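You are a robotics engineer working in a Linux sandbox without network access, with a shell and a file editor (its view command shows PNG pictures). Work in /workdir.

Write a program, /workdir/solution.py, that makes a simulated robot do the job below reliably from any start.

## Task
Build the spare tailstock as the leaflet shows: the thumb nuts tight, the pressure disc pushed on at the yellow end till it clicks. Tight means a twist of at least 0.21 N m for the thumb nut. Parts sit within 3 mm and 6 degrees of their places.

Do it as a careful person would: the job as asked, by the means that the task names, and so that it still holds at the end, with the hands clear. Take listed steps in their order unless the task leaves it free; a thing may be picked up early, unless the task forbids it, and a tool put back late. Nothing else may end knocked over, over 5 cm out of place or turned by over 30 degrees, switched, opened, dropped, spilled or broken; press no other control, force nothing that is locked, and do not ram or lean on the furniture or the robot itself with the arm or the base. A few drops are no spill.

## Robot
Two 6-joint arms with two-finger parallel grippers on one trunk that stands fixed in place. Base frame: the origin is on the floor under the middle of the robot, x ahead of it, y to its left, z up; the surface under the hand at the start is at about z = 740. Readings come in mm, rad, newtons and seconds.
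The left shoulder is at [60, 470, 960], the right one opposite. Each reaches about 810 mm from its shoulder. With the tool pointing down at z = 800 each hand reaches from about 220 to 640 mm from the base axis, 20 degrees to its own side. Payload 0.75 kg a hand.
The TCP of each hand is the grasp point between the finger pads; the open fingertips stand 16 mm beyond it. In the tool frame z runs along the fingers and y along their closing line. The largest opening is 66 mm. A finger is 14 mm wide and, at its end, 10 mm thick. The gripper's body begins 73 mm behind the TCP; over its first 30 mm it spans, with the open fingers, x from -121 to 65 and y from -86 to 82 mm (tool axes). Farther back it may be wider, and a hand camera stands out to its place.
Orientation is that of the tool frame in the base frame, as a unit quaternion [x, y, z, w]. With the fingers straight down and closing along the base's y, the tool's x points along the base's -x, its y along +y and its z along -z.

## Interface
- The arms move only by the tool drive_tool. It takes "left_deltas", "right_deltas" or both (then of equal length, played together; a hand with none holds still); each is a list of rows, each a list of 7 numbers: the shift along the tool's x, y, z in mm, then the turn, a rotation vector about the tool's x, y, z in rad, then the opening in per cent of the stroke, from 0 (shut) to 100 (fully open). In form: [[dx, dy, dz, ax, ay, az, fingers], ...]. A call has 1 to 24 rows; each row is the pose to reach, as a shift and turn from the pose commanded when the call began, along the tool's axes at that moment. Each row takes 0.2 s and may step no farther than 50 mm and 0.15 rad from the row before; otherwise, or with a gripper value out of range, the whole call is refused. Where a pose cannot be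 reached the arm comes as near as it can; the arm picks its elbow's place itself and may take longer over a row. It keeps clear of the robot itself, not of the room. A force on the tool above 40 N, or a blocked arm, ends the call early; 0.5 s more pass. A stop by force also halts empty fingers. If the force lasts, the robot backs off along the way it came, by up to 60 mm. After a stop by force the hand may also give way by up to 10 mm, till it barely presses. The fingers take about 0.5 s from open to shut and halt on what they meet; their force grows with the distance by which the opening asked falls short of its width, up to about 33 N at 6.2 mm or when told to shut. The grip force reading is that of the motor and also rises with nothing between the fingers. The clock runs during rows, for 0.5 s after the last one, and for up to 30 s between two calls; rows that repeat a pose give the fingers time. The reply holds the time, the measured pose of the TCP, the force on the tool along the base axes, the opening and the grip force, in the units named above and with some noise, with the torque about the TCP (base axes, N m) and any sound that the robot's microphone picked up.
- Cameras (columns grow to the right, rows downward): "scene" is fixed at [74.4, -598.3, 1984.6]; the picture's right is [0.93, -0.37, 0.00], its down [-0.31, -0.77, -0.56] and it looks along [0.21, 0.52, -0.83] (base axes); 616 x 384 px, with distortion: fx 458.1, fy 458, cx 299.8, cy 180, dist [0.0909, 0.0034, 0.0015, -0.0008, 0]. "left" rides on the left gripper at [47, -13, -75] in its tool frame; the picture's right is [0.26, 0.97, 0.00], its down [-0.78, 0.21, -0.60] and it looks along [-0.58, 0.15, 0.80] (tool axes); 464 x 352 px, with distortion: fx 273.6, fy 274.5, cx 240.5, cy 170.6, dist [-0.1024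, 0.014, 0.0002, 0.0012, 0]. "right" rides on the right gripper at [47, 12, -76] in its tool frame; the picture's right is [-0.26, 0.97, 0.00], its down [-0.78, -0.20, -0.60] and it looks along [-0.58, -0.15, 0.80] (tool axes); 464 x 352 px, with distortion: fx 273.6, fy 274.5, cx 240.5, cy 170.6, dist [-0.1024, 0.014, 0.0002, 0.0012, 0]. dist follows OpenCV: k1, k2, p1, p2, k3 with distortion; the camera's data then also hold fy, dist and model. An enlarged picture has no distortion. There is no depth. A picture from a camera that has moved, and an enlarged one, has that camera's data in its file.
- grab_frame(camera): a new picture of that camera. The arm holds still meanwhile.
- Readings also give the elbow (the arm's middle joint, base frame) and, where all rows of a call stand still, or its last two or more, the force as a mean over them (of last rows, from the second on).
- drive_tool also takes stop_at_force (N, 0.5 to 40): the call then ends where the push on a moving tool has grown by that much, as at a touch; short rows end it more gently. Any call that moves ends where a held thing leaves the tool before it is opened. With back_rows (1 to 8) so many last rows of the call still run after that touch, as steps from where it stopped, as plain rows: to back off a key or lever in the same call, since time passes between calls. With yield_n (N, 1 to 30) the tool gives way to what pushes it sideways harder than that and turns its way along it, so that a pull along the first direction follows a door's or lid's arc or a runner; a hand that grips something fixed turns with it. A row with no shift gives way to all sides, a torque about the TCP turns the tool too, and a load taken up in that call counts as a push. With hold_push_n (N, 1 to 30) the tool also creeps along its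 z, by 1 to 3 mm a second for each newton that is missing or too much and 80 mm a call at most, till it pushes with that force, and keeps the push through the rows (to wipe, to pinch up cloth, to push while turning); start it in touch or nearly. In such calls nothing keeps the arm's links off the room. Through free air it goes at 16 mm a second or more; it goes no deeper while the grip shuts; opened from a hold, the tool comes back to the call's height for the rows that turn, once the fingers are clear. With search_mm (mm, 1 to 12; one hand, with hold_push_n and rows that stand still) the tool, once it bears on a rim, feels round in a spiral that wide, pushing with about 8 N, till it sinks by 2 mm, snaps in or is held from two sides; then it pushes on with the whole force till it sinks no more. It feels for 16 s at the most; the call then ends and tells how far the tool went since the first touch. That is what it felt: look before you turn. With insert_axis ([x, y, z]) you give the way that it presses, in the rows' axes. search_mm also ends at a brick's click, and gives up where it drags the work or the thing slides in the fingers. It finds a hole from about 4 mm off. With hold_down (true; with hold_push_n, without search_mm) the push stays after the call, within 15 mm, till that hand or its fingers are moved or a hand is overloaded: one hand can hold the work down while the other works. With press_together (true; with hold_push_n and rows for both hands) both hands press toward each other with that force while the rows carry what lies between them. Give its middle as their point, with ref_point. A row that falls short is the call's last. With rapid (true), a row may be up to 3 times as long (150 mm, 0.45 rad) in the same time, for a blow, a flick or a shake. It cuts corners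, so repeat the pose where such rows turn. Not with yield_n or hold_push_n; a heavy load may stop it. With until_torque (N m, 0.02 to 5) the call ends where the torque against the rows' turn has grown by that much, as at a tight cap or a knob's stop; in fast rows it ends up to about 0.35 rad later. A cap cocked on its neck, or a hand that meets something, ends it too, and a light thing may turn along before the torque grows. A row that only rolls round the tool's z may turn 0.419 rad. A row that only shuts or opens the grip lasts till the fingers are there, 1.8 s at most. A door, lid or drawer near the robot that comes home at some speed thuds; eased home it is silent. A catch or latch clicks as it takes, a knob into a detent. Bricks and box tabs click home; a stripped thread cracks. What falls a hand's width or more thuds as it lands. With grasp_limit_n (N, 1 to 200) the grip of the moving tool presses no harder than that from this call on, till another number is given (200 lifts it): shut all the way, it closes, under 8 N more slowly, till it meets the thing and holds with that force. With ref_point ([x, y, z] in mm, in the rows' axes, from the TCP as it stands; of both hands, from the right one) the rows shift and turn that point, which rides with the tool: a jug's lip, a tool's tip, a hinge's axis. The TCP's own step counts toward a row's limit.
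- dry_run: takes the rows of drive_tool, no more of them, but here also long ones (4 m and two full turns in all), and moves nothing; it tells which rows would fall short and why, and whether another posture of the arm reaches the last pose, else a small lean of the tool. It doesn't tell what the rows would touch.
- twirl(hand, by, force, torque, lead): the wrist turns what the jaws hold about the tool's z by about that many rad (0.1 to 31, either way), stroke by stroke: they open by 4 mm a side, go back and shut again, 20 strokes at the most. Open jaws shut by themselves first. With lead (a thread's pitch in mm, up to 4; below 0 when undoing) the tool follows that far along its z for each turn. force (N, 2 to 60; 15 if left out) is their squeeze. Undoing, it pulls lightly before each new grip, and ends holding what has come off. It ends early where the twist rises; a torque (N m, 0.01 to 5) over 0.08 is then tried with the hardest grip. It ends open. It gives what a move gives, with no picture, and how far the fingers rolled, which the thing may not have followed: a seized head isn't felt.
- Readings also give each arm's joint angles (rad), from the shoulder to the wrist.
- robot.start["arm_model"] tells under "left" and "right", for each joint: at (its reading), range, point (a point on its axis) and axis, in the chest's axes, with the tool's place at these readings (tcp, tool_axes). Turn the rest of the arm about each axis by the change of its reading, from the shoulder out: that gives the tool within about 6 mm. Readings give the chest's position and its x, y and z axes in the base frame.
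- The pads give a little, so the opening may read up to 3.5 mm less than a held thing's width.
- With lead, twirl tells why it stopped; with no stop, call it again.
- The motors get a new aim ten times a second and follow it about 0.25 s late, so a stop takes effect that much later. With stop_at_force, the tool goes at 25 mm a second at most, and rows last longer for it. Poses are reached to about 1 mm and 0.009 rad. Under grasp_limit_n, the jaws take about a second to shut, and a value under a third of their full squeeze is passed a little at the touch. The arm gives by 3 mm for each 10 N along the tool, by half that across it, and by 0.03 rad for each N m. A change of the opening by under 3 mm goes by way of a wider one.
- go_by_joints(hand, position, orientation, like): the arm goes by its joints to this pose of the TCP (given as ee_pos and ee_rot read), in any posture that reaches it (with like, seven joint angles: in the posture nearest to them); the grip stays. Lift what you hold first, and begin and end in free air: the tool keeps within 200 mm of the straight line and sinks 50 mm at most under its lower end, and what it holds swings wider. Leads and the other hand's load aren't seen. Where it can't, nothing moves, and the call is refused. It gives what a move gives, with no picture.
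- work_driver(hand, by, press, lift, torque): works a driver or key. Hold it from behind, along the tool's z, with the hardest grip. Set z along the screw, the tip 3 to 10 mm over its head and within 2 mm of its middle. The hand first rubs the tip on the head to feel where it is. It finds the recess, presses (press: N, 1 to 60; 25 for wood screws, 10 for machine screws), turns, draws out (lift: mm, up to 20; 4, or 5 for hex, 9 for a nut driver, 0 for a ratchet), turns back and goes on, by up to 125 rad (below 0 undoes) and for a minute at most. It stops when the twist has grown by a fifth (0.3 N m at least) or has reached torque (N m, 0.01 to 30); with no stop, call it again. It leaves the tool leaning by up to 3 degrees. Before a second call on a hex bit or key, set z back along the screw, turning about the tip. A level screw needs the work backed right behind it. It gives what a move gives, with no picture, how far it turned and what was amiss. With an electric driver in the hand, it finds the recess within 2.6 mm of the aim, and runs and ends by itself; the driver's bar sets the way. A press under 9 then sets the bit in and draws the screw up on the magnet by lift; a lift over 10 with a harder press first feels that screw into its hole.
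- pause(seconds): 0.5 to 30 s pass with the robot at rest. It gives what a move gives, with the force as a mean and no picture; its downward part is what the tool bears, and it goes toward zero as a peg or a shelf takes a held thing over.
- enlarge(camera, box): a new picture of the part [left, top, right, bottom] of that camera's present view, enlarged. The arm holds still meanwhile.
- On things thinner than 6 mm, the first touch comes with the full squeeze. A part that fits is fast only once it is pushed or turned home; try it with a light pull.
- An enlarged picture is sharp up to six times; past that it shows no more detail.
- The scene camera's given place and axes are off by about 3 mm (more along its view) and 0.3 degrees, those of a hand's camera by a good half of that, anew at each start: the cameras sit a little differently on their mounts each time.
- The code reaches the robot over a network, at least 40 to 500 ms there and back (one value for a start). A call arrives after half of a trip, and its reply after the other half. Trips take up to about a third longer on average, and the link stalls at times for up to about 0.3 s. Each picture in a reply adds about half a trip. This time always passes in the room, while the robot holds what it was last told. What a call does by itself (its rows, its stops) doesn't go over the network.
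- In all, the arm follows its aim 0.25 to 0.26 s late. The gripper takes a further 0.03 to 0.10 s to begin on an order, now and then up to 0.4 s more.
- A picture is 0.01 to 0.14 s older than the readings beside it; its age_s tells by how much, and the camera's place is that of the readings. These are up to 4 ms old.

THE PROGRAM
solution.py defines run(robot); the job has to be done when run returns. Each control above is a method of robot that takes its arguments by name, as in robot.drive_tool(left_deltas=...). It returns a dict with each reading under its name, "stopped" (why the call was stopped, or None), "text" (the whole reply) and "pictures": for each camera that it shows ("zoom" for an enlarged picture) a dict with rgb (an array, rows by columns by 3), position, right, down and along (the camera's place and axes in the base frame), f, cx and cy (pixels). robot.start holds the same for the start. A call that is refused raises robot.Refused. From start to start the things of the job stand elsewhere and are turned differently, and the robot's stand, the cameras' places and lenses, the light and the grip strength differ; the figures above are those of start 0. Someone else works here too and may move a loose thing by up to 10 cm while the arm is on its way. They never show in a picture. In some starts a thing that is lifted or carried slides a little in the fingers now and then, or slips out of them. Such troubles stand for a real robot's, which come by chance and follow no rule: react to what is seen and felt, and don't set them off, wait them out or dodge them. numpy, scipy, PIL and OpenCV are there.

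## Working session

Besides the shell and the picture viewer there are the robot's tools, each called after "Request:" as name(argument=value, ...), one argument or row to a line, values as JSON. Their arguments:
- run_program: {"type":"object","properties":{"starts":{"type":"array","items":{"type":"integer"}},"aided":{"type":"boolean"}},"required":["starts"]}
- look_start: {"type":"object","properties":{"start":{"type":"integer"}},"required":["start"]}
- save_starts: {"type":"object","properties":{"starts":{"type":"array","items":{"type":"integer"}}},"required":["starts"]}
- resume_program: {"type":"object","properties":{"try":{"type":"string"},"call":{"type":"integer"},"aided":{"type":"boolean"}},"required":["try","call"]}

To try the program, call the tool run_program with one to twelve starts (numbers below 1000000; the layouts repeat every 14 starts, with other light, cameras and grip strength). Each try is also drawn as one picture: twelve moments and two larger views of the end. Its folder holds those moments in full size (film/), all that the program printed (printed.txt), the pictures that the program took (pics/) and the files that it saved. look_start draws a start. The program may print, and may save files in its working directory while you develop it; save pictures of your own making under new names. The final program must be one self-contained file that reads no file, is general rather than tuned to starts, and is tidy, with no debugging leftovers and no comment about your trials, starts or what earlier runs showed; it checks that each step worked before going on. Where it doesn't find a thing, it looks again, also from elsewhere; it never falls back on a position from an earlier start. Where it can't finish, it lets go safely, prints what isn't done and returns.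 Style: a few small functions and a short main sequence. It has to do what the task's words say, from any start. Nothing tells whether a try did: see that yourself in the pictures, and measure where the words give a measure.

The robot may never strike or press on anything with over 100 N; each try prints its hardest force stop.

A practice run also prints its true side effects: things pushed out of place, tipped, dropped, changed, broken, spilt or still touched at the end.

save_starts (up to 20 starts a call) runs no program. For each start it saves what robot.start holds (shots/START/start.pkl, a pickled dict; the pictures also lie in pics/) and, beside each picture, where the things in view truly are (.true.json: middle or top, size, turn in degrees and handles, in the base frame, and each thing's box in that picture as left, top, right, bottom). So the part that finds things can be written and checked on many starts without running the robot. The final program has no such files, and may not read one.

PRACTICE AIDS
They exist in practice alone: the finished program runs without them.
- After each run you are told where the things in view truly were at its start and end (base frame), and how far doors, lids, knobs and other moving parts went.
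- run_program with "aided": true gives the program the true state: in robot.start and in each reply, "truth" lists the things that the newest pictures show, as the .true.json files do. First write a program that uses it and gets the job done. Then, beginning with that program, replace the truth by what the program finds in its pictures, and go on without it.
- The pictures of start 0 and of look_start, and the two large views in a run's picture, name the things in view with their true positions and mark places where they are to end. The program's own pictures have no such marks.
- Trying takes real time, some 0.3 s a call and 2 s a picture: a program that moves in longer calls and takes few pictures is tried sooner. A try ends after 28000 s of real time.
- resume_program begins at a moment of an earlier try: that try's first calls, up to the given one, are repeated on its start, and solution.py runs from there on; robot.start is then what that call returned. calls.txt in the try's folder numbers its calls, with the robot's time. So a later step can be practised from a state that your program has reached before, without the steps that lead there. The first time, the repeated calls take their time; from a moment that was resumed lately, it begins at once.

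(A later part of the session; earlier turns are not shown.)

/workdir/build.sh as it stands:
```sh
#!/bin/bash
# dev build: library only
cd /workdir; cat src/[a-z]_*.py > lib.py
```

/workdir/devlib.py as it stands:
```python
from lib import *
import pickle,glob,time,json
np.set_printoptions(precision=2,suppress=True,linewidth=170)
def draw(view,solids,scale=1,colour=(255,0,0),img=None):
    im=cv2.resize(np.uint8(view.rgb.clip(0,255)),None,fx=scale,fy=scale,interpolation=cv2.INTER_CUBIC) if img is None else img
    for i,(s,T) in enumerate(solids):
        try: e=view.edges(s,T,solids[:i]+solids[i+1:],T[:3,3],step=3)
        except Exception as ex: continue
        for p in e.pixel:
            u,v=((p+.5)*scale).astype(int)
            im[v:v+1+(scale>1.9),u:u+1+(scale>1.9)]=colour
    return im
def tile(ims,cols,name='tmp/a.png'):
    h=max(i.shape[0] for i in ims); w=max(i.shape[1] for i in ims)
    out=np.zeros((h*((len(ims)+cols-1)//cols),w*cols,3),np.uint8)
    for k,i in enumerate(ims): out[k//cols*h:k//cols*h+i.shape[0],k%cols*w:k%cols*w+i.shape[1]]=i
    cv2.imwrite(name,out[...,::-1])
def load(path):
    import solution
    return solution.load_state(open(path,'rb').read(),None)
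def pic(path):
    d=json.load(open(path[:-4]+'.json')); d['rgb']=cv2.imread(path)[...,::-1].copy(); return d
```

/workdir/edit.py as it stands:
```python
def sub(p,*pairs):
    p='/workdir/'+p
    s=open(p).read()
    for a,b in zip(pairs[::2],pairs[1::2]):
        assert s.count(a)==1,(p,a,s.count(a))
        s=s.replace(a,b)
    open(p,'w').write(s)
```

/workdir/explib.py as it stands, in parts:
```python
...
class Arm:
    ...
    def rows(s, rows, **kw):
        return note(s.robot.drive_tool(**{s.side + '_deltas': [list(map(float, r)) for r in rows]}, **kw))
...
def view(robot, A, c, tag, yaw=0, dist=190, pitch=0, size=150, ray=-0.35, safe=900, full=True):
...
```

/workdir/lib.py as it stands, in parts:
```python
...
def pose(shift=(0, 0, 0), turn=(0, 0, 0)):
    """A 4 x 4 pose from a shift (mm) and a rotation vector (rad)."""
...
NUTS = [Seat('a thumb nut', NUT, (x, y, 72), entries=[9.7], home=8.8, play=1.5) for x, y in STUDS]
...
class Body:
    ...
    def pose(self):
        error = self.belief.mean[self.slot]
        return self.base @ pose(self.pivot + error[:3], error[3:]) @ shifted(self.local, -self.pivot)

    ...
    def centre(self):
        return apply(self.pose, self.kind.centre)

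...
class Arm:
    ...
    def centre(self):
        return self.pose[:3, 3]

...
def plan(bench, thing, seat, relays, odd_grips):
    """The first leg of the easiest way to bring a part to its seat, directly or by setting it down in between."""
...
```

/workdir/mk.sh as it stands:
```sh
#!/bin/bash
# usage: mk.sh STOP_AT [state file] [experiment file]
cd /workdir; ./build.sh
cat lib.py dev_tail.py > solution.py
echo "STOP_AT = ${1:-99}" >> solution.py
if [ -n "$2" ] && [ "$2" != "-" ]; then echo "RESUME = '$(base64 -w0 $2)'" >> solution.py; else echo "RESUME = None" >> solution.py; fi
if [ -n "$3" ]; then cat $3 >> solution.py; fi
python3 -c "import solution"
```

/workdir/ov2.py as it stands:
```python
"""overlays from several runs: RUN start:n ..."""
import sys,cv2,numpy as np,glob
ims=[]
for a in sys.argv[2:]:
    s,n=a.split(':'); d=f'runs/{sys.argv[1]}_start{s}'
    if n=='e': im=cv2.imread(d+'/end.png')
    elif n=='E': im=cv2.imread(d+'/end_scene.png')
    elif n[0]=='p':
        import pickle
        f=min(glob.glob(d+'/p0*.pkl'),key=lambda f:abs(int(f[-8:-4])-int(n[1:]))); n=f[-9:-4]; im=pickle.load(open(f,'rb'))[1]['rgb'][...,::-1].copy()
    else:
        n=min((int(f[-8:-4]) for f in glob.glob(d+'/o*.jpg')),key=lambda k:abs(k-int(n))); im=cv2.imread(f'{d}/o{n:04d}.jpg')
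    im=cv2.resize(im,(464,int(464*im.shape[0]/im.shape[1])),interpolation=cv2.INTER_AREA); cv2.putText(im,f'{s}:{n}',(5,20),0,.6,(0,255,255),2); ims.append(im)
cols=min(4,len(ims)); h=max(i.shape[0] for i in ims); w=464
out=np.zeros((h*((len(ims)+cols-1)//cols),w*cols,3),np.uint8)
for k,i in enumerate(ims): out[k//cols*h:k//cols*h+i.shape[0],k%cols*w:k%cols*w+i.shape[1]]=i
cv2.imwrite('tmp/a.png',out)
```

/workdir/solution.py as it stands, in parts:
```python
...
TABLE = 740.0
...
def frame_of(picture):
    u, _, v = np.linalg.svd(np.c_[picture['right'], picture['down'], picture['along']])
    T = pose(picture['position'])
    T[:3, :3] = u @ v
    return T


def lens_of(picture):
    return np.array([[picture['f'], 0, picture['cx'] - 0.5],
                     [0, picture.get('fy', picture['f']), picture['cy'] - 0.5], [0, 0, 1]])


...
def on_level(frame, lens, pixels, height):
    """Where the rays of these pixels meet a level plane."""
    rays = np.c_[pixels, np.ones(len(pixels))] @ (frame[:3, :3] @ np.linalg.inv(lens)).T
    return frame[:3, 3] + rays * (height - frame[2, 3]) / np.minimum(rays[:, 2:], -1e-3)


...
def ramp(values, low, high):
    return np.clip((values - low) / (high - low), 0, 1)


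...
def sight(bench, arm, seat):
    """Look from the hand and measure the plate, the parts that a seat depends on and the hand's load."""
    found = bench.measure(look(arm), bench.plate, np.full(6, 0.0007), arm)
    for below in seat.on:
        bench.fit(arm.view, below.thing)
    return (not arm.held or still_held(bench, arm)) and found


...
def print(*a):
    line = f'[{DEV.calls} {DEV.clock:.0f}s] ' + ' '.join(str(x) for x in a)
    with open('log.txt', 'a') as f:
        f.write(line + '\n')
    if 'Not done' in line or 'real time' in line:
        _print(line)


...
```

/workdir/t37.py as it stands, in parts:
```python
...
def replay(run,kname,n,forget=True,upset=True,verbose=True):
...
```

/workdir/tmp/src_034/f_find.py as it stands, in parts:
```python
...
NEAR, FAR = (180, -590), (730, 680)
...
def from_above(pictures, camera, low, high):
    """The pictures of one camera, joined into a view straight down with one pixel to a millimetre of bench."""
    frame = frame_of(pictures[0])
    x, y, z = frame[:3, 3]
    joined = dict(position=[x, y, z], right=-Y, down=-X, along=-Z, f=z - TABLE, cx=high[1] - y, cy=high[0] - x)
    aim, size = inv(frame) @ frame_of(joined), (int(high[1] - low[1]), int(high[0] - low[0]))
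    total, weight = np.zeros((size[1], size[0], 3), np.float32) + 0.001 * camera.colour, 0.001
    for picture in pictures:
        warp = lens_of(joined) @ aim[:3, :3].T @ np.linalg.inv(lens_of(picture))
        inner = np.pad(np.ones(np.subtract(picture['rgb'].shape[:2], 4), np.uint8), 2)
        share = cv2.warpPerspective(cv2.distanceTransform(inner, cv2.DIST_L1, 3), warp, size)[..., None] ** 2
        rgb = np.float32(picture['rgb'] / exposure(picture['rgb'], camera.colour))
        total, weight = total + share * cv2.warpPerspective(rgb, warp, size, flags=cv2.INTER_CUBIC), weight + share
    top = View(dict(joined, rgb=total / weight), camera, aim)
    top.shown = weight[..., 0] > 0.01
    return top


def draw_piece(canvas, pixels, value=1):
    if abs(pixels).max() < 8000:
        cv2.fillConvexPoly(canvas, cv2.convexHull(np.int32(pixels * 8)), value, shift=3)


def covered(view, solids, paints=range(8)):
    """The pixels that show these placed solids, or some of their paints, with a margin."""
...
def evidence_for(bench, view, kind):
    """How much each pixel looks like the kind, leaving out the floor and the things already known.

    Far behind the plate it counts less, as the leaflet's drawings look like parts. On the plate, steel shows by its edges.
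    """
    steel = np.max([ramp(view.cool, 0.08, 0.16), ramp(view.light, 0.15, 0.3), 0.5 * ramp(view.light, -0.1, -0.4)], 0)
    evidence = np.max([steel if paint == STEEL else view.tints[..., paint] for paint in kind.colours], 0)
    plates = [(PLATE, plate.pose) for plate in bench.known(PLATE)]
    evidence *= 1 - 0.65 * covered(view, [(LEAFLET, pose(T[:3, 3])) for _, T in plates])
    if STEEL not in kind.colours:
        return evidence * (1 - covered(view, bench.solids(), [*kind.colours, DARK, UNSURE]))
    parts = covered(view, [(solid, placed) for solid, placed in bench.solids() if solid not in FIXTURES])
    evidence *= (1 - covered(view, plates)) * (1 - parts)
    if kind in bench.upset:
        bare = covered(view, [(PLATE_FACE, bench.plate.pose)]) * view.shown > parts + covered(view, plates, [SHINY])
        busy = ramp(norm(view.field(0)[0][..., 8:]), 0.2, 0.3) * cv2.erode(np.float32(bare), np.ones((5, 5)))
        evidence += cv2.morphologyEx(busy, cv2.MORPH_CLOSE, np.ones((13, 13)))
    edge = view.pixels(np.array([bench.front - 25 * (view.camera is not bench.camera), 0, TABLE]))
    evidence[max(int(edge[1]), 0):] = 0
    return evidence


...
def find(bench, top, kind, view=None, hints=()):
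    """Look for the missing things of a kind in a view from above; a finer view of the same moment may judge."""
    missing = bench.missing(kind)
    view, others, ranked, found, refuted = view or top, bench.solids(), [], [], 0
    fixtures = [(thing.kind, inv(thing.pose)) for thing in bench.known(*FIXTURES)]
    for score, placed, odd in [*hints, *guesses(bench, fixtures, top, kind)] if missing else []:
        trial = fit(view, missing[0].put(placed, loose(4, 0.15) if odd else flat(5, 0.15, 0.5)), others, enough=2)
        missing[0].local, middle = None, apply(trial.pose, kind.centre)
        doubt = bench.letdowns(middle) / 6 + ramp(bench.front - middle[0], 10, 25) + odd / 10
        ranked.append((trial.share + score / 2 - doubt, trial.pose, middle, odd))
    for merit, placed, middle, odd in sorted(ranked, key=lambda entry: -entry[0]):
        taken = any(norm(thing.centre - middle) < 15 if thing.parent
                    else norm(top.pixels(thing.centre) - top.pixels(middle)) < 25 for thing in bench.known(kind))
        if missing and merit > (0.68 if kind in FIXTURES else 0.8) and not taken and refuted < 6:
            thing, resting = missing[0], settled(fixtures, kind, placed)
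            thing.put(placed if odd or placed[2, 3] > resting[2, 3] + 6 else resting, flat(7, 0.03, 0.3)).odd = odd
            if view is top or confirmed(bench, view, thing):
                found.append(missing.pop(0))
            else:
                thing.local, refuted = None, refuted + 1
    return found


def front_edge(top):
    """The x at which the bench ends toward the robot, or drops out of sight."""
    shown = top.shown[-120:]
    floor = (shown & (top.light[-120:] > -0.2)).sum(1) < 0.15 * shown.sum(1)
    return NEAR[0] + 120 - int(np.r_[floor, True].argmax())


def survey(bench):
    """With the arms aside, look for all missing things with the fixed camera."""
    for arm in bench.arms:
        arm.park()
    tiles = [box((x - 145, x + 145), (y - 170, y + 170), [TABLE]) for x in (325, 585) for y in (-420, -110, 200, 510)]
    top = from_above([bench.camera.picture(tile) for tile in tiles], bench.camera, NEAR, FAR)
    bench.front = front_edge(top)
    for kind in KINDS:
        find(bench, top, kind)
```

```bash
cd /workdir && export OMP_NUM_THREADS=1 && python3 ov2.py 034 319:656 319:660 319:664 319:672 316:207 316:216 316:228 316:239; awk '/^\[203 /{p=1} /^\[240 /{p=0} p' runs/034_start316/log.txt | cut -c1-230 | sed 's/ dq .*F \[/ F [/' | grep -v "fit spindle\|fit disc\|fit nut board" | head -70
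```

```text
[203 492s]   taken True width 34.7 of 34.3
[204 494s]       move l 4 by [ 0.  0. 30.] miss [ 0.5 -1.  -3.3] F [-0.3, 2.0, -2.2] R 569
[206 505s]       move l 43 by [ 32.3 132.5  75.7] miss [-0.7  0.1 -0.6] F [1.8, -1.3, -2.0] R 483
[207 505s]     fit plate 0.81/189 moved [-0.2  -0.59  0.35] 0.1
[207 505s]     fit block 0.72/108 moved [-0.58 -0.1   0.51] 0.2
[207 505s]     fit shell* 0.78/174 moved [ 0.06 -0.1   0.27] 0.1
[208 508s]       move l 4 by [ -0.1  -0.8 -19.9] miss [ 0.8  0.8 -2.9] F [3.1, -1.9, -2.7] R 479
[209 508s]     fit plate 0.81/178 moved [ 0.05  0.17 -0.18] 0.0
[209 508s]     fit block 0.75/105 moved [-0.25  0.05  0.05] 0.1
[209 508s]     fit shell* 0.76/175 moved [ 0.02 -0.09  0.21] 0.4
[210 510s]       move l 2 by [-0.8 -0.4 -7.7] miss [0.5 1.  0.1] F [-5.0, 4.1, -4.2] R 479
[211 512s]       move l 4 by [-0.5 -1.  -0.1] miss [-0.3 -0.3  0.6] F [-2.7, 3.7, -3.5] R 479
[212 513s]       move l 3 by [  0.3   0.3 -10.6] miss [-0.5 -1.9  1. ] F [-4.0, 4.6, -3.9] R 477
[213 515s]       move l 3 by [  0.5   1.9 -11. ] miss [ 0.8 -2.7  6.5] F [-1.1, -0.6, 1.5] R 476
[213 515s]   sweep 3.5 short [ 0.7 -2.7  6.5]
[214 520s]       move l 21 by [-4.2  2.7 -6.5] miss [ 2.1 -0.7  5.7] F [-4.9, 6.7, -2.2] R 474
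[215 522s]       move l 2 by [ 1.4  0.7 -5.7] miss [-1.  -1.6  5. ] F [-4.1, 3.6, 1.4] R 476
[215 522s]   sweep 5 short [-1.  -1.6  5. ]
[216 527s]       move l 21 by [-4.   1.6 -5. ] miss [ 3.5 -1.1  6.2] F [3.7, -2.1, 0.8] R 473
[217 528s]       move l 2 by [ 1.5  1.1 -6.2] miss [-0.5 -1.1  5.1] F [-0.8, -0.5, 2.7] R 476
[218 530s]       move l 4 by [-0.1  0.  20.9] miss [ 1.7 -1.1  1.2] F [6.7, -6.3, -3.5] R 480
[219 532s]       move l 2 by [-1.2  2.3  8.8] miss [-0.5 -0.7  1.6] F [-0.3, 0.4, -3.5] R 481
[220 532s]     fit plate 0.81/183 moved [ 0.76 -0.55  0.35] 0.2
[220 532s]     fit block 0.77/104 moved [ 0.07  0.12 -0.1 ] 0.1
[220 532s]     fit shell* 0.74/177 moved [ 0.01 -0.19  0.16] 1.2
[221 535s]       move l 4 by [  1.3   0.5 -17.4] miss [ 0.3 -0.9  2. ] F [-4.5, 2.8, -4.1] R 475
[222 536s]       move l 4 by [-0.4  0.9 -2.1] miss [-0.7  0.3 -0.8] F [2.6, -2.9, -2.3] R 475
[223 538s]       move l 3 by [ 0.7 -0.4 -9.2] miss [-0.2  0.8 -0.5] F [-0.5, 1.1, -2.4] R 474
[224 540s]       move l 3 by [ 0.2 -0.8 -9.5] miss [-0.3 -1.3  5.9] F [1.0, -1.4, 3.7] R 473
[224 540s]   sweep 3.5 short [-0.3 -1.4  5.9]
[225 545s]       move l 21 by [-3.2  1.3 -5.9] miss [ 4.7 -1.7  5.9] F [4.3, -1.5, 2.3] R 470
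[226 546s]       move l 2 by [-1.2  1.7 -5.9] miss [ 1.  -1.6  5.6] F [-7.7, 6.7, -2.7] R 473
[226 546s]   sweep 5 short [ 1.  -1.6  5.6]
[227 552s]       move l 21 by [-6.   1.6 -5.6] miss [ 3.7 -0.2  6.1] F [0.2, 2.0, -0.4] R 469
[228 553s]       move l 2 by [ 1.3  0.2 -6.1] miss [-0.3 -1.6  5.6] F [-4.8, 4.9, 2.6] R 473
[229 555s]       move l 4 by [ 0.   0.  20.4] miss [-0.6 -0.4 -0.7] F [7.8, -7.4, -3.5] R 477
[230 556s]       move l 3 by [ 0.8  2.1 16.7] miss [-1.1 -0.2 -0.9] F [4.5, -2.8, -2.9] R 479
[231 556s]     fit plate 0.81/184 moved [-0.62 -1.02  0.27] 0.1
[231 556s]     fit block 0.70/105 moved [ 0.25  0.23 -0.01] 0.1
[231 556s]     fit shell* 0.74/178 moved [ 0.01 -0.17  0.09] 1.4
[232 560s]       move l 5 by [  0.7  -0.5 -20.8] miss [ 0.4 -0.7  0.7] F [-3.2, 3.0, -1.6] R 472
[233 561s]       move l 3 by [ -0.4   0.8 -10.8] miss [ 1.6 -0.7  1.9] F [7.3, -7.2, -1.9] R 470
[234 563s]       move l 4 by [ -1.6   0.7 -11.9] miss [ 0.6 -1.2  5.6] F [-4.3, 3.7, 2.1] R 469
[234 563s]   sweep 3.5 short [ 0.6 -1.3  5.6]
[235 568s]       move l 21 by [-4.1  1.2 -5.6] miss [4.9 0.5 5.4] F [-3.8, 8.0, 3.4] R 467
[236 570s]       move l 2 by [-1.4 -0.5 -5.4] miss [ 2.  -0.   5.6] F [-2.5, 3.7, 0.8] R 469
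[236 570s]   sweep 5 short [ 2.  -0.   5.6]
[237 575s]       move l 21 by [-7.   0.  -5.6] miss [3.5 0.1 6. ] F [-1.2, 3.3, 1.5] R 466
[238 576s]       move l 2 by [ 1.5 -0.1 -6. ] miss [ 0.1 -0.6  6.2] F [-10.3, 10.6, -0.4] R 469
[239 578s]       move l 4 by [-0.  -0.  19.8] miss [ 1.4 -0.9  1.4] F [8.0, -7.3, -1.6] R 472
[239 578s]   mounted False [ 1.21 -1.05 26.46 -0.27 -0.18  0.03] tool [ 1.12  0.47 23.82] q6 -2.20 w 34.5 F [8.0, -7.3, -1.6] [0.14, 0.16, -0.06]
[241 589s]       move l 42 by [ -34.5 -129.5  -58.8] miss [ 1.3 -1.9 -3.3] F [5.6, -9.7, -2.9] R 564
[242 589s]     fit shell* 0.53/490 moved [-0.11 -0.   -0.56] 2.5
[242 589s]     fit shell* 0.71/366 moved [-0.36 -0.01 -2.24] 7.1
[242 589s]     fit shell* 0.70/365 moved [-0.37  0.   -2.33] 7.3
[243 591s]       move l 2 by [-0.7  2.2 -6.8] miss [-1.4  0.9  1.2] F [1.2, -2.2, -3.4] R 554
[244 593s]       move l 4 by [  1.4  -0.9 -11.2] miss [-1.5  0.6  3.9] F [1.2, -3.4, -2.3] R 554
[246 597s]       move l 4 by [-7.4  0.1 44.4] miss [-2.1  1.7  2.6] F [3.5, -6.2, -2.3] R 551
[247 602s]       move l 7 by [15.4 -1.8 11.2] miss [ 0.7 -1.   0.3] F [-0.6, 1.5, -0.8] R 572
[248 602s]     fit shell 0.69/128 moved [-0.4   0.59 -1.42] 0.2
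[248 602s]     fit plate 0.85/43 moved [-0.01  0.43 -0.02] 0.1
[248 602s]     fit cap 0.56/59 moved [-0.23  0.01  0.15] 0.1
[248 602s]     fit nut 0.78/57 moved [ 0.5  -0.41  0.62] 0.3
[248 602s] inspect shell left [361. -30. 750.] -> [(array([360.4, -29.8, 750.3]), -1.0)]
[248 602s] take shell left at [360. -30. 750.] tool z [ 0.17 -0.   -0.98] cost 4.2 legs 1 w 34.3 relay None
[249 607s]       move l 2 by [-10.9   2.1 -35.2] miss [ 0.3 -0.6 -1.2] F [-1.7, 3.1, -2.0] R 564
[250 607s]     fit shell 0.66/441 moved [ 0.24  0.26 -0.06] 0.5
[250 607s]     fit shell 0.66/444 moved [ 0.25  0.29 -0.04] 0.5
[250 607s]     fit shell 0.66/444 moved [ 0.23  0.32 -0.06] 0.6
[251 609s]       move l 2 by [ 0.8  0.8 -8.7] miss [2.3 0.9 1.6] F [2.2, -1.3, -1.0] R 563
```

View /workdir/tmp/a.png

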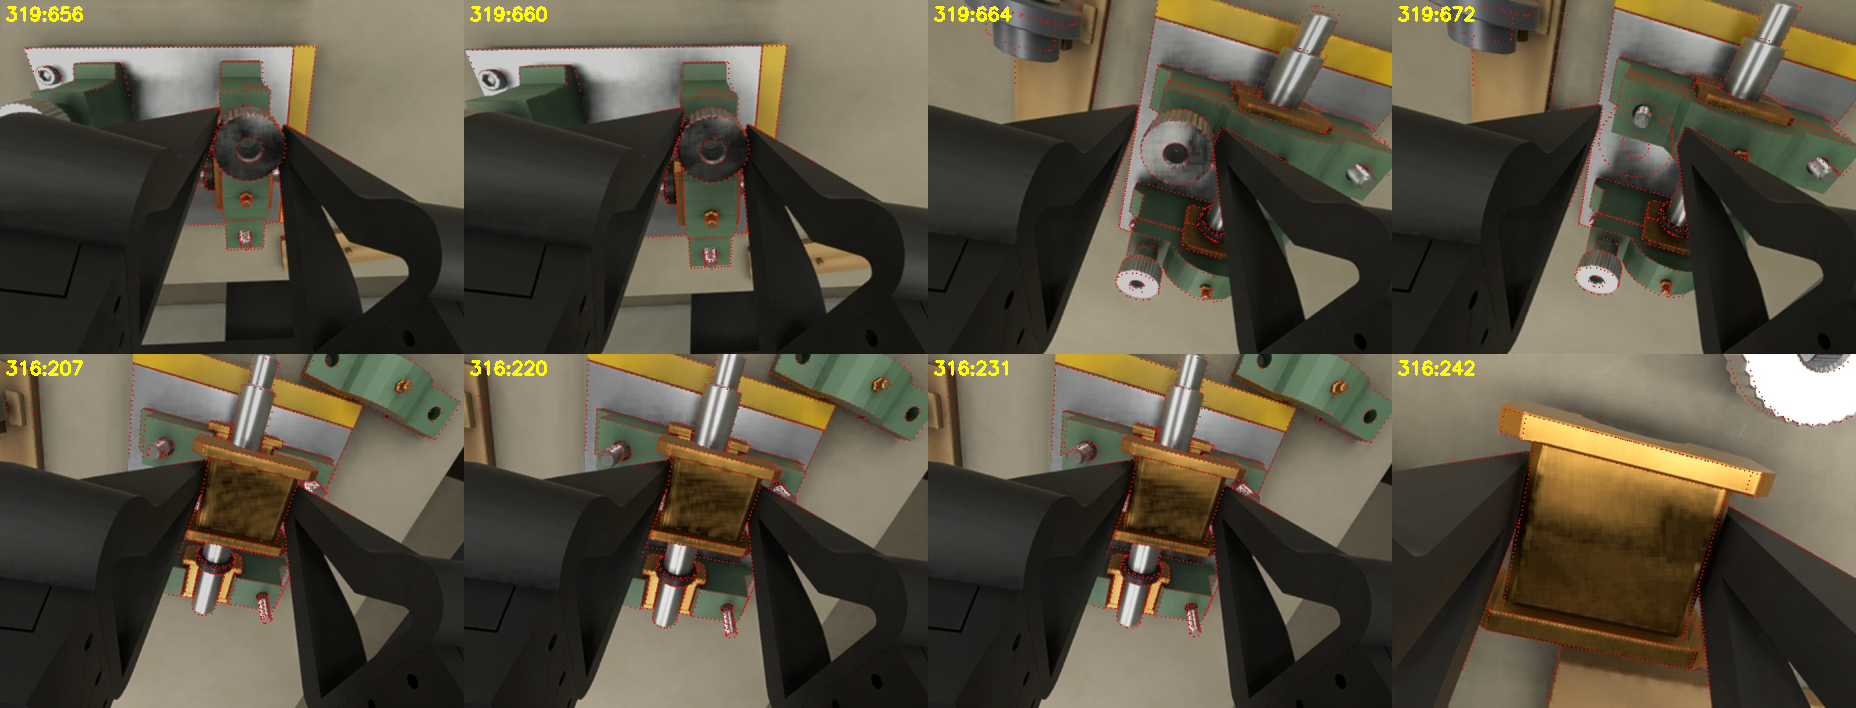

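```bash
cd /workdir && export OMP_NUM_THREADS=1 OPENBLAS_NUM_THREADS=1 && cat > tmp/ed.py <<'EOF'
from edit import sub
sub('src/f_find.py', """    top.shown = weight[..., 0] > 0.01
    return top
""", """    top.shown = weight[..., 0] > 0.01
    top.front = front_edge(top, int(high[0]) - np.arange(size[1]))
    return top


def front_edge(top, xs):
    \"\"\"The x at which the bench ends toward the robot, or drops out of sight; xs are those of the view's rows.\"\"\"
    floor = (top.shown & (top.light > -0.2)).sum(1) < 0.15 * top.shown.sum(1)
    return xs[floor & (xs <= 300)].max(initial=NEAR[0])
""", """def front_edge(top):
    \"\"\"The x at which the bench ends toward the robot, or drops out of sight.\"\"\"
    shown = top.shown[-120:]
    floor = (shown & (top.light[-120:] > -0.2)).sum(1) < 0.15 * shown.sum(1)
    return NEAR[0] + 120 - int(np.r_[floor, True].argmax())


""", "", "    bench.front = front_edge(top)\n", "    bench.front = top.front\n",
"np.array([bench.front - 25 * (view.camera is not bench.camera), 0, TABLE])", "np.array([min(bench.front, view.front) - 25 * (view.camera is not bench.camera), 0, TABLE])",
"ramp(bench.front - middle[0], 10, 25)", "ramp(min(bench.front, top.front) - middle[0], 10, 25)")
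EOF
PYTHONPATH=/workdir python3 tmp/ed.py && ./mk.sh && cat > tmp/f.py <<'EOF'
import sys,glob; sys.path.insert(0,'/workdir')
from devlib import *
import solution as S
for d in sorted(glob.glob('runs/034_start*')):
    out=[]
    for f in sorted(glob.glob(d+'/p0*.pkl')):
        side,p,truth=pickle.load(open(f,'rb'))
        if p['f']>330: continue
        spot=S.on_level(S.frame_of(p),S.lens_of(p),[[232,150]],TABLE)[0]
        if spot[0]>340: continue
        if len(out)>=22: break
        b=load(f.replace('/p0','/s0').replace('.pkl','.state')); arm=b.arms[side=='right']
        top=S.from_above([p],arm.camera,spot[:2]-160,spot[:2]+160)
        out.append(int(top.front))
    print(d[-3:],b.front,out)
EOF
python3 tmp/f.py; python3 t37.py 034_start316 NUT 631 634 677 722
```

```text
308 250 [252, 300, 250, 254, 251, 252, 254, 251]
309 247 [252, 251, 251, 296, 294, 249, 249, 250, 249]
310 245 [245, 249, 245, 273, 300, 247, 245, 279, 249, 300, 245, 247, 247, 248, 246, 246, 247, 246, 248, 246, 246]
311 250 [254, 249, 249, 251, 251, 251, 251, 253]
312 253 [256]
313 197 [293, 197, 300, 300, 300, 199, 198, 300, 300, 300, 300, 199, 259, 199, 198, 198, 198, 197]
314 198 [203, 205, 180, 205, 208, 244, 206, 206, 300, 287, 207, 208, 206, 206, 206, 206, 206, 206, 207, 209, 207, 207]
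315 238 [247, 245, 281, 300, 246, 247, 249, 249, 249, 249]
316 246 [211, 296, 297, 272, 300, 300, 300, 300, 300, 300, 300, 204, 201, 201, 200, 200, 200]
317 248 [250, 277, 248, 248, 250, 251, 249, 247, 247, 250, 252, 299, 248, 248, 300, 248, 248, 249, 250, 249, 248]
318 198 [180, 180, 242, 228, 194, 300, 192, 195, 193, 196, 194, 194, 193, 192, 193, 195, 195, 194, 194, 194, 194, 193]
319 255 [248, 245, 247, 248, 250, 251, 246, 247]
034_start316 631 96 ideas 9.4s found [(array([ 232., -143.,  754.]), False)]
    0.98 share 0.75/60 score 0.46 False [ 232. -143.  754.] [-0. -0.  1.]
    0.80 share 0.66/69 score 0.48 True [ 235. -142.  758.] [0.04 0.11 0.99]
    0.79 share 0.57/68 score 0.45 False [ 222. -148.  752.] [-0.   -0.95  0.32]
    0.79 share 0.65/67 score 0.48 True [ 235. -142.  757.] [-0.13  0.02  0.99]
034_start316 634 101 ideas 11.0s found [(array([ 232., -144.,  754.]), False), (array([224., -36., 754.]), False)]
    1.18 share 0.85/28 score 0.65 False [ 232. -144.  754.] [-0. -0.  1.]
    1.17 share 0.84/30 score 0.66 False [224. -36. 754.] [ 0. -0.  1.]
    1.10 share 0.84/19 score 0.72 True [225. -29. 754.] [ 0.19 -0.47  0.86]
    1.09 share 0.86/22 score 0.67 True [ 235. -139.  754.] [-0.34 -0.23  0.91]
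034_start316 677 79 ideas 9.6s found [(array([ 231., -143.,  754.]), False)]
    1.06 share 0.81/58 score 0.51 False [ 231. -143.  754.] [-0.  0.  1.]
    1.04 share 0.79/58 score 0.49 False [ 231. -143.  754.] [-0.  0.  1.]
    0.97 share 0.81/56 score 0.53 True [ 232. -143.  755.] [-0.01  0.01  1.  ]
    0.95 share 0.79/58 score 0.53 True [ 232. -143.  755.] [ 0.01 -0.01  1.  ]
034_start316 722 96 ideas 10.5s found [(array([ 232., -143.,  754.]), False)]
    1.21 share 0.86/54 score 0.71 False [ 232. -143.  754.] [-0. -0.  1.]
    1.13 share 0.86/46 score 0.74 True [ 231. -145.  753.] [-0.09  0.09  0.99]
    1.12 share 0.86/44 score 0.74 True [ 232. -144.  753.] [-0.06 -0.09  0.99]
    1.12 share 0.86/48 score 0.74 True [ 232. -144.  753.] [-0.06  0.09  0.99]
```

```bash
cd /workdir && export OMP_NUM_THREADS=1 OPENBLAS_NUM_THREADS=1 && cat > tmp/f.py <<'EOF'
import sys; sys.path.insert(0,'/workdir')
from t37 import *
b,view,top,ev,found,R,truth=replay('034_start316','NUT',634,verbose=False)
for t in found:
    for rel in (False,True):
        t0=time.time(); m=S.plan(b,t,S.NUTS[2],rel,False); print(t.centre.round(),rel,m.arm.side,round(m.cost,1),m.legs,(t.pose@m.pick)[:3,2],None if m.relay is None else m.relay[:3,3],round(time.time()-t0,1))
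EOF
python3 tmp/f.py; for s in 308 309 310 311 312 313 314 315 316 317 318 319; do echo -n "$s: "; grep "wind True" runs/034_start$s/log.txt | awk '{print $(NF)}' | tr '\n' ' '; grep "SEATED press" runs/034_start$s/log.txt | cut -c1-80; echo; done | grep -v '^$'
```

```text
[ 232. -144.  754.] False left 6.9 1 [ 0.   -0.22 -0.98] None 1.2
[ 232. -144.  754.] True right 4.8 2 [-0.08  0.02 -1.  ] [370.   -10.   740.02] 2.4
[223. -36. 754.] False left 2.7 1 [ 0.  0. -1.] None 1.2
[223. -36. 754.] True left 2.7 1 [ 0.  0. -1.] None 1.5
308: 1.76:0.48(26.1,0.4) 1.96:0.57(26.3,0.8) 2.17:0.43(26.2,1.5) 1.56:0.48(26.1,0.1) [881 1825s]   SEATED press True [-1.55 -0.49  0.6  -0.42 -0.58 -0.76] tool [-1.4
309: 1.64:0.45(26.1,1.2) 2.15:0.58(26.1,0.1) 2.60:0.47(25.9,0.8) 1.96:0.54(26.1,1.9) [856 1950s]   SEATED press True [-0.73 -0.09 -0.54 -0.1  -0.   -0.16] tool [ -1.
310: -1.36:0.42(27.4,1.2) 1.46:0.44(26.0,1.5) -1.16:0.44(27.2,0.2) 0.79:0.38(26.0,0.7) [879 1929s]   SEATED press True [ 1.4  -0.34 -0.22  0.72 -0.1   0.07] tool [-0.5
311: 1.77:0.44(26.1,1.1) 1.64:0.36(26.2,0.6) 2.16:0.50(26.0,1.0) 1.78:0.34(26.1,1.3) [917 2003s]   SEATED press True [-0.33 -0.62 -0.05 -0.38 -0.47 -0.45] tool [-1.5
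312: 1.77:0.45(26.0,1.0) 1.82:0.40(26.0,2.1) 1.42:0.41(26.2,1.7) 1.56:0.54(26.3,0.8) [796 1596s]   SEATED press True [ 0.75 -0.84  0.54 -0.21 -0.5  -0.11] tool [-10.
313: 2.17:0.47(26.6,1.4) 1.58:0.38(26.8,1.7) 1.56:0.51(26.1,0.6) 1.77:0.49(25.8,0.5) [822 1710s]   SEATED press True [-1.73 -0.78  0.3  -0.32 -0.21 -0.96] tool [-4.4
314: 1.81:0.42(26.2,1.5) 1.79:0.36(26.9,1.7) 2.07:0.30(27.0,0.5) 2.00:0.34(26.4,0.5) [890 1840s]   SEATED press True [-0.58 -0.62 -0.26 -0.18 -0.64 -0.63] tool [-1.3
315: 1.84:0.31(26.0,0.1) 1.84:0.47(26.2,0.8) 2.06:0.49(26.0,0.6) 2.04:0.42(25.9,0.6) [847 1557s]   SEATED press True [-0.14 -1.1  -0.49 -0.27 -0.36 -0.44] tool [-1. 
316: 1.77:0.44(26.2,0.7) 1.64:0.29(27.4,1.6) 
317: -1.76:0.30(28.3,0.5) 1.56:0.48(25.9,0.4) 0.57:0.48(26.4,0.2) 0.76:0.49(26.2,0.5) 
318: 1.57:0.49(26.1,0.4) -1.77:0.56(25.9,0.7) 1.17:0.44(25.9,1.7) 1.21:0.45(25.8,0.1) [797 1631s]   SEATED press True [ 1.27 -1.01 -0.92 -0.25  0.02  0.01] tool [ 1.0
319: 2.02:0.41(26.3,0.6) 1.40:0.42(26.3,0.8) -1.95:0.25(28.5,6.4) 
```

```bash
cd /workdir && for s in 319 317 316 314 310; do echo "== $s"; grep -B12 "wind True" runs/034_start$s/log.txt | grep "wind" | awk '{n=NF; s=$1" "$4" .. "; for(i=(n-5>4?n-5:5);i<=n;i++) s=s" "$i; print s}'; done
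```

```text
== 319
[448 False ..  1.60:0.05(26.3,0.7) 1.79:0.09(26.3,0.7) 2.00:0.06(26.3,0.2) 2.20:0.01(26.3,0.8) 2.39:0.09(26.3,0.4) 2.59:0.08(26.3,0.4)
[477 True ..  1.20:0.05(26.3,0.5) 1.40:0.02(26.3,0.5) 1.59:0.08(26.3,0.5) 1.78:0.23(26.3,0.5) 1.97:0.38(26.3,0.5) 2.02:0.41(26.3,0.6)
[583 False ..  1.58:0.11(26.2,0.5) 1.78:0.08(26.2,0.2) 1.98:0.10(26.2,0.5) 2.18:0.08(26.2,0.2) 2.38:0.10(26.2,0.5) 2.58:0.14(26.2,0.5)
[609 True ..  0.58:0.09(26.2,0.8) 0.78:0.12(26.2,0.8) 0.98:0.09(26.2,0.1) 1.18:0.17(26.3,0.1) 1.37:0.39(26.3,0.5) 1.40:0.42(26.3,0.8)
[801 False ..  1.59:0.05(27.1,0.7) 1.79:0.07(27.1,1.3) 1.99:0.02(26.5,1.3) 2.19:0.06(26.5,0.8) 2.39:0.08(26.3,0.8) 2.59:0.13(26.3,0.9)
[832 False ..  1.57:0.31(27.3,1.5) 1.78:0.19(28.4,1.1) 1.99:0.09(27.8,0.9) 2.18:0.18(26.7,0.8) 2.38:0.23(27.1,0.8) 2.58:0.12(26.9,0.5)
[841 True ..  -2.22:0.17(27.3,2.7) -2.03:0.35(27.9,4.5) -1.95:0.25(28.5,6.4)
== 317
[492 False ..  1.59:0.15(27.4,0.7) 1.79:0.04(27.6,0.7) 1.99:0.05(27.5,0.5) 2.18:0.11(27.1,0.2) 2.38:0.30(27.0,1.0) 2.58:0.24(27.3,0.5)
[502 True ..  -2.22:0.17(28.6,0.8) -2.02:0.19(27.7,0.9) -1.83:0.36(28.5,0.3) -1.76:0.30(28.3,0.5)
[611 True ..  0.59:0.04(25.9,0.6) 0.79:0.04(25.9,0.5) 0.99:0.06(25.9,0.6) 1.18:0.12(25.9,0.6) 1.38:0.31(25.8,0.6) 1.56:0.48(25.9,0.4)
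[705 False ..  1.59:0.09(26.6,0.8) 1.79:0.05(26.6,1.1) 1.99:0.10(26.8,0.6) 2.19:0.10(26.8,0.6) 2.39:0.06(26.8,0.6) 2.59:0.08(26.3,0.7)
[727 True ..  -0.41:0.04(27.2,0.7) -0.21:0.06(26.8,0.4) -0.01:0.09(26.4,0.4) 0.19:0.17(26.4,0.4) 0.38:0.31(26.4,0.7) 0.57:0.48(26.4,0.2)
[852 False ..  1.58:0.09(26.1,0.1) 1.78:0.06(26.1,0.1) 1.99:0.05(26.1,0.1) 2.19:0.08(26.1,0.1) 2.39:-0.01(26.1,0.6) 2.59:0.04(26.1,0.8)
[875 True ..  -0.21:0.05(26.2,0.5) -0.01:0.02(26.2,0.5) 0.19:0.07(26.2,0.5) 0.38:0.13(26.2,0.5) 0.57:0.30(26.2,0.5) 0.76:0.49(26.2,0.5)
== 316
[491 True ..  0.79:0.08(26.2,0.4) 0.99:0.05(26.2,0.4) 1.19:0.07(26.2,1.1) 1.39:0.10(26.2,0.7) 1.59:0.23(26.2,0.7) 1.77:0.44(26.2,0.7)
[597 False ..  1.58:0.11(26.4,0.5) 1.78:0.15(26.4,0.6) 1.98:0.14(26.4,0.6) 2.18:0.16(26.4,0.6) 2.38:0.13(26.0,0.6) 2.58:0.11(26.1,0.6)
[624 True ..  0.79:-0.02(26.6,1.9) 0.99:0.06(26.7,1.8) 1.18:0.19(26.4,1.8) 1.36:0.32(26.4,1.7) 1.57:0.36(27.3,1.7) 1.64:0.29(27.4,1.6)
== 314
[407 False ..  1.59:0.13(26.4,1.5) 1.79:0.07(26.4,1.5) 1.99:0.10(26.4,1.1) 2.19:0.12(26.4,1.3) 2.39:0.09(26.4,1.3) 2.59:0.14(26.4,1.0)
[435 True ..  0.99:0.11(26.2,0.8) 1.19:0.12(26.2,0.6) 1.40:0.01(26.2,1.5) 1.59:0.21(26.2,1.5) 1.77:0.39(26.2,1.5) 1.81:0.42(26.2,1.5)
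[533 False ..  1.58:0.07(26.2,0.8) 1.79:0.05(26.2,0.8) 1.99:-0.01(26.2,0.8) 2.19:0.01(26.2,0.8) 2.39:-0.02(26.2,1.1) 2.59:0.05(26.2,1.1)
[562 True ..  0.99:0.14(26.0,1.7) 1.19:0.05(26.0,1.5) 1.38:0.13(26.0,1.5) 1.58:0.27(26.0,1.2) 1.77:0.41(26.9,1.7) 1.79:0.36(26.9,1.7)
[680 False ..  1.59:0.11(26.1,1.1) 1.79:0.08(26.1,1.1) 1.99:0.10(26.1,1.5) 2.19:0.10(26.1,1.5) 2.39:0.10(26.1,1.7) 2.59:0.07(26.1,1.2)
[709 True ..  1.20:0.02(26.0,0.5) 1.39:0.10(26.0,0.5) 1.59:0.09(26.0,1.0) 1.78:0.29(26.0,0.1) 1.97:0.34(26.6,0.3) 2.07:0.30(27.0,0.5)
[835 False ..  1.59:0.06(26.2,0.6) 1.79:0.03(26.2,0.2) 1.99:0.10(26.2,0.6) 2.19:0.03(26.2,0.6) 2.39:0.04(26.2,0.4) 2.59:0.02(26.2,0.4)
[864 True ..  1.19:0.09(26.3,0.5) 1.40:0.01(26.3,0.4) 1.59:0.11(26.3,0.3) 1.78:0.29(26.3,0.3) 1.97:0.41(26.4,0.8) 2.00:0.34(26.4,0.5)
== 310
[448 False ..  1.59:0.15(27.2,1.1) 1.80:0.01(26.9,1.3) 2.00:0.03(26.8,1.5) 2.19:0.07(26.8,0.8) 2.39:0.05(26.2,1.1) 2.60:-0.01(26.2,1.9)
[460 True ..  -2.21:0.06(26.9,1.2) -2.01:0.10(27.4,1.3) -1.81:0.13(27.4,1.5) -1.62:0.19(27.4,0.9) -1.42:0.36(27.4,1.2) -1.36:0.42(27.4,1.2)
[566 False ..  1.59:0.04(26.0,0.5) 1.79:0.06(26.0,0.5) 2.00:0.03(26.0,0.5) 2.20:0.05(26.0,1.0) 2.40:-0.01(26.0,0.6) 2.59:0.12(26.0,0.5)
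[592 True ..  0.59:0.08(26.0,1.5) 0.79:0.10(26.0,1.7) 0.99:0.13(26.0,1.7) 1.19:0.20(26.0,1.3) 1.37:0.34(26.0,1.3) 1.46:0.44(26.0,1.5)
[709 False ..  1.59:0.09(26.7,2.4) 1.80:0.04(27.2,2.3) 1.99:0.06(26.9,2.3) 2.19:0.10(26.9,2.4) 2.39:0.09(26.9,1.6) 2.59:0.01(26.9,1.3)
[722 True ..  -2.01:0.19(26.1,1.3) -1.81:0.16(26.5,1.2) -1.61:0.18(26.7,1.1) -1.42:0.20(27.1,1.5) -1.23:0.36(27.2,0.4) -1.16:0.44(27.2,0.2)
[829 False ..  1.60:0.07(26.1,1.0) 1.79:0.10(26.1,0.5) 1.99:0.13(26.1,0.5) 2.19:0.07(26.1,0.3) 2.39:0.01(26.1,0.4) 2.59:0.06(26.1,0.4)
[853 True ..  -0.01:0.06(25.9,0.6) 0.19:0.10(25.9,0.6) 0.39:0.04(25.9,0.4) 0.58:0.22(26.0,0.4) 0.77:0.41(26.0,0.4) 0.79:0.38(26.0,0.7)
```

```bash
cd /workdir && ./mk.sh && rm -rf tmp/src_035 && cp -r src tmp/src_035
```

```text
(no output)
```

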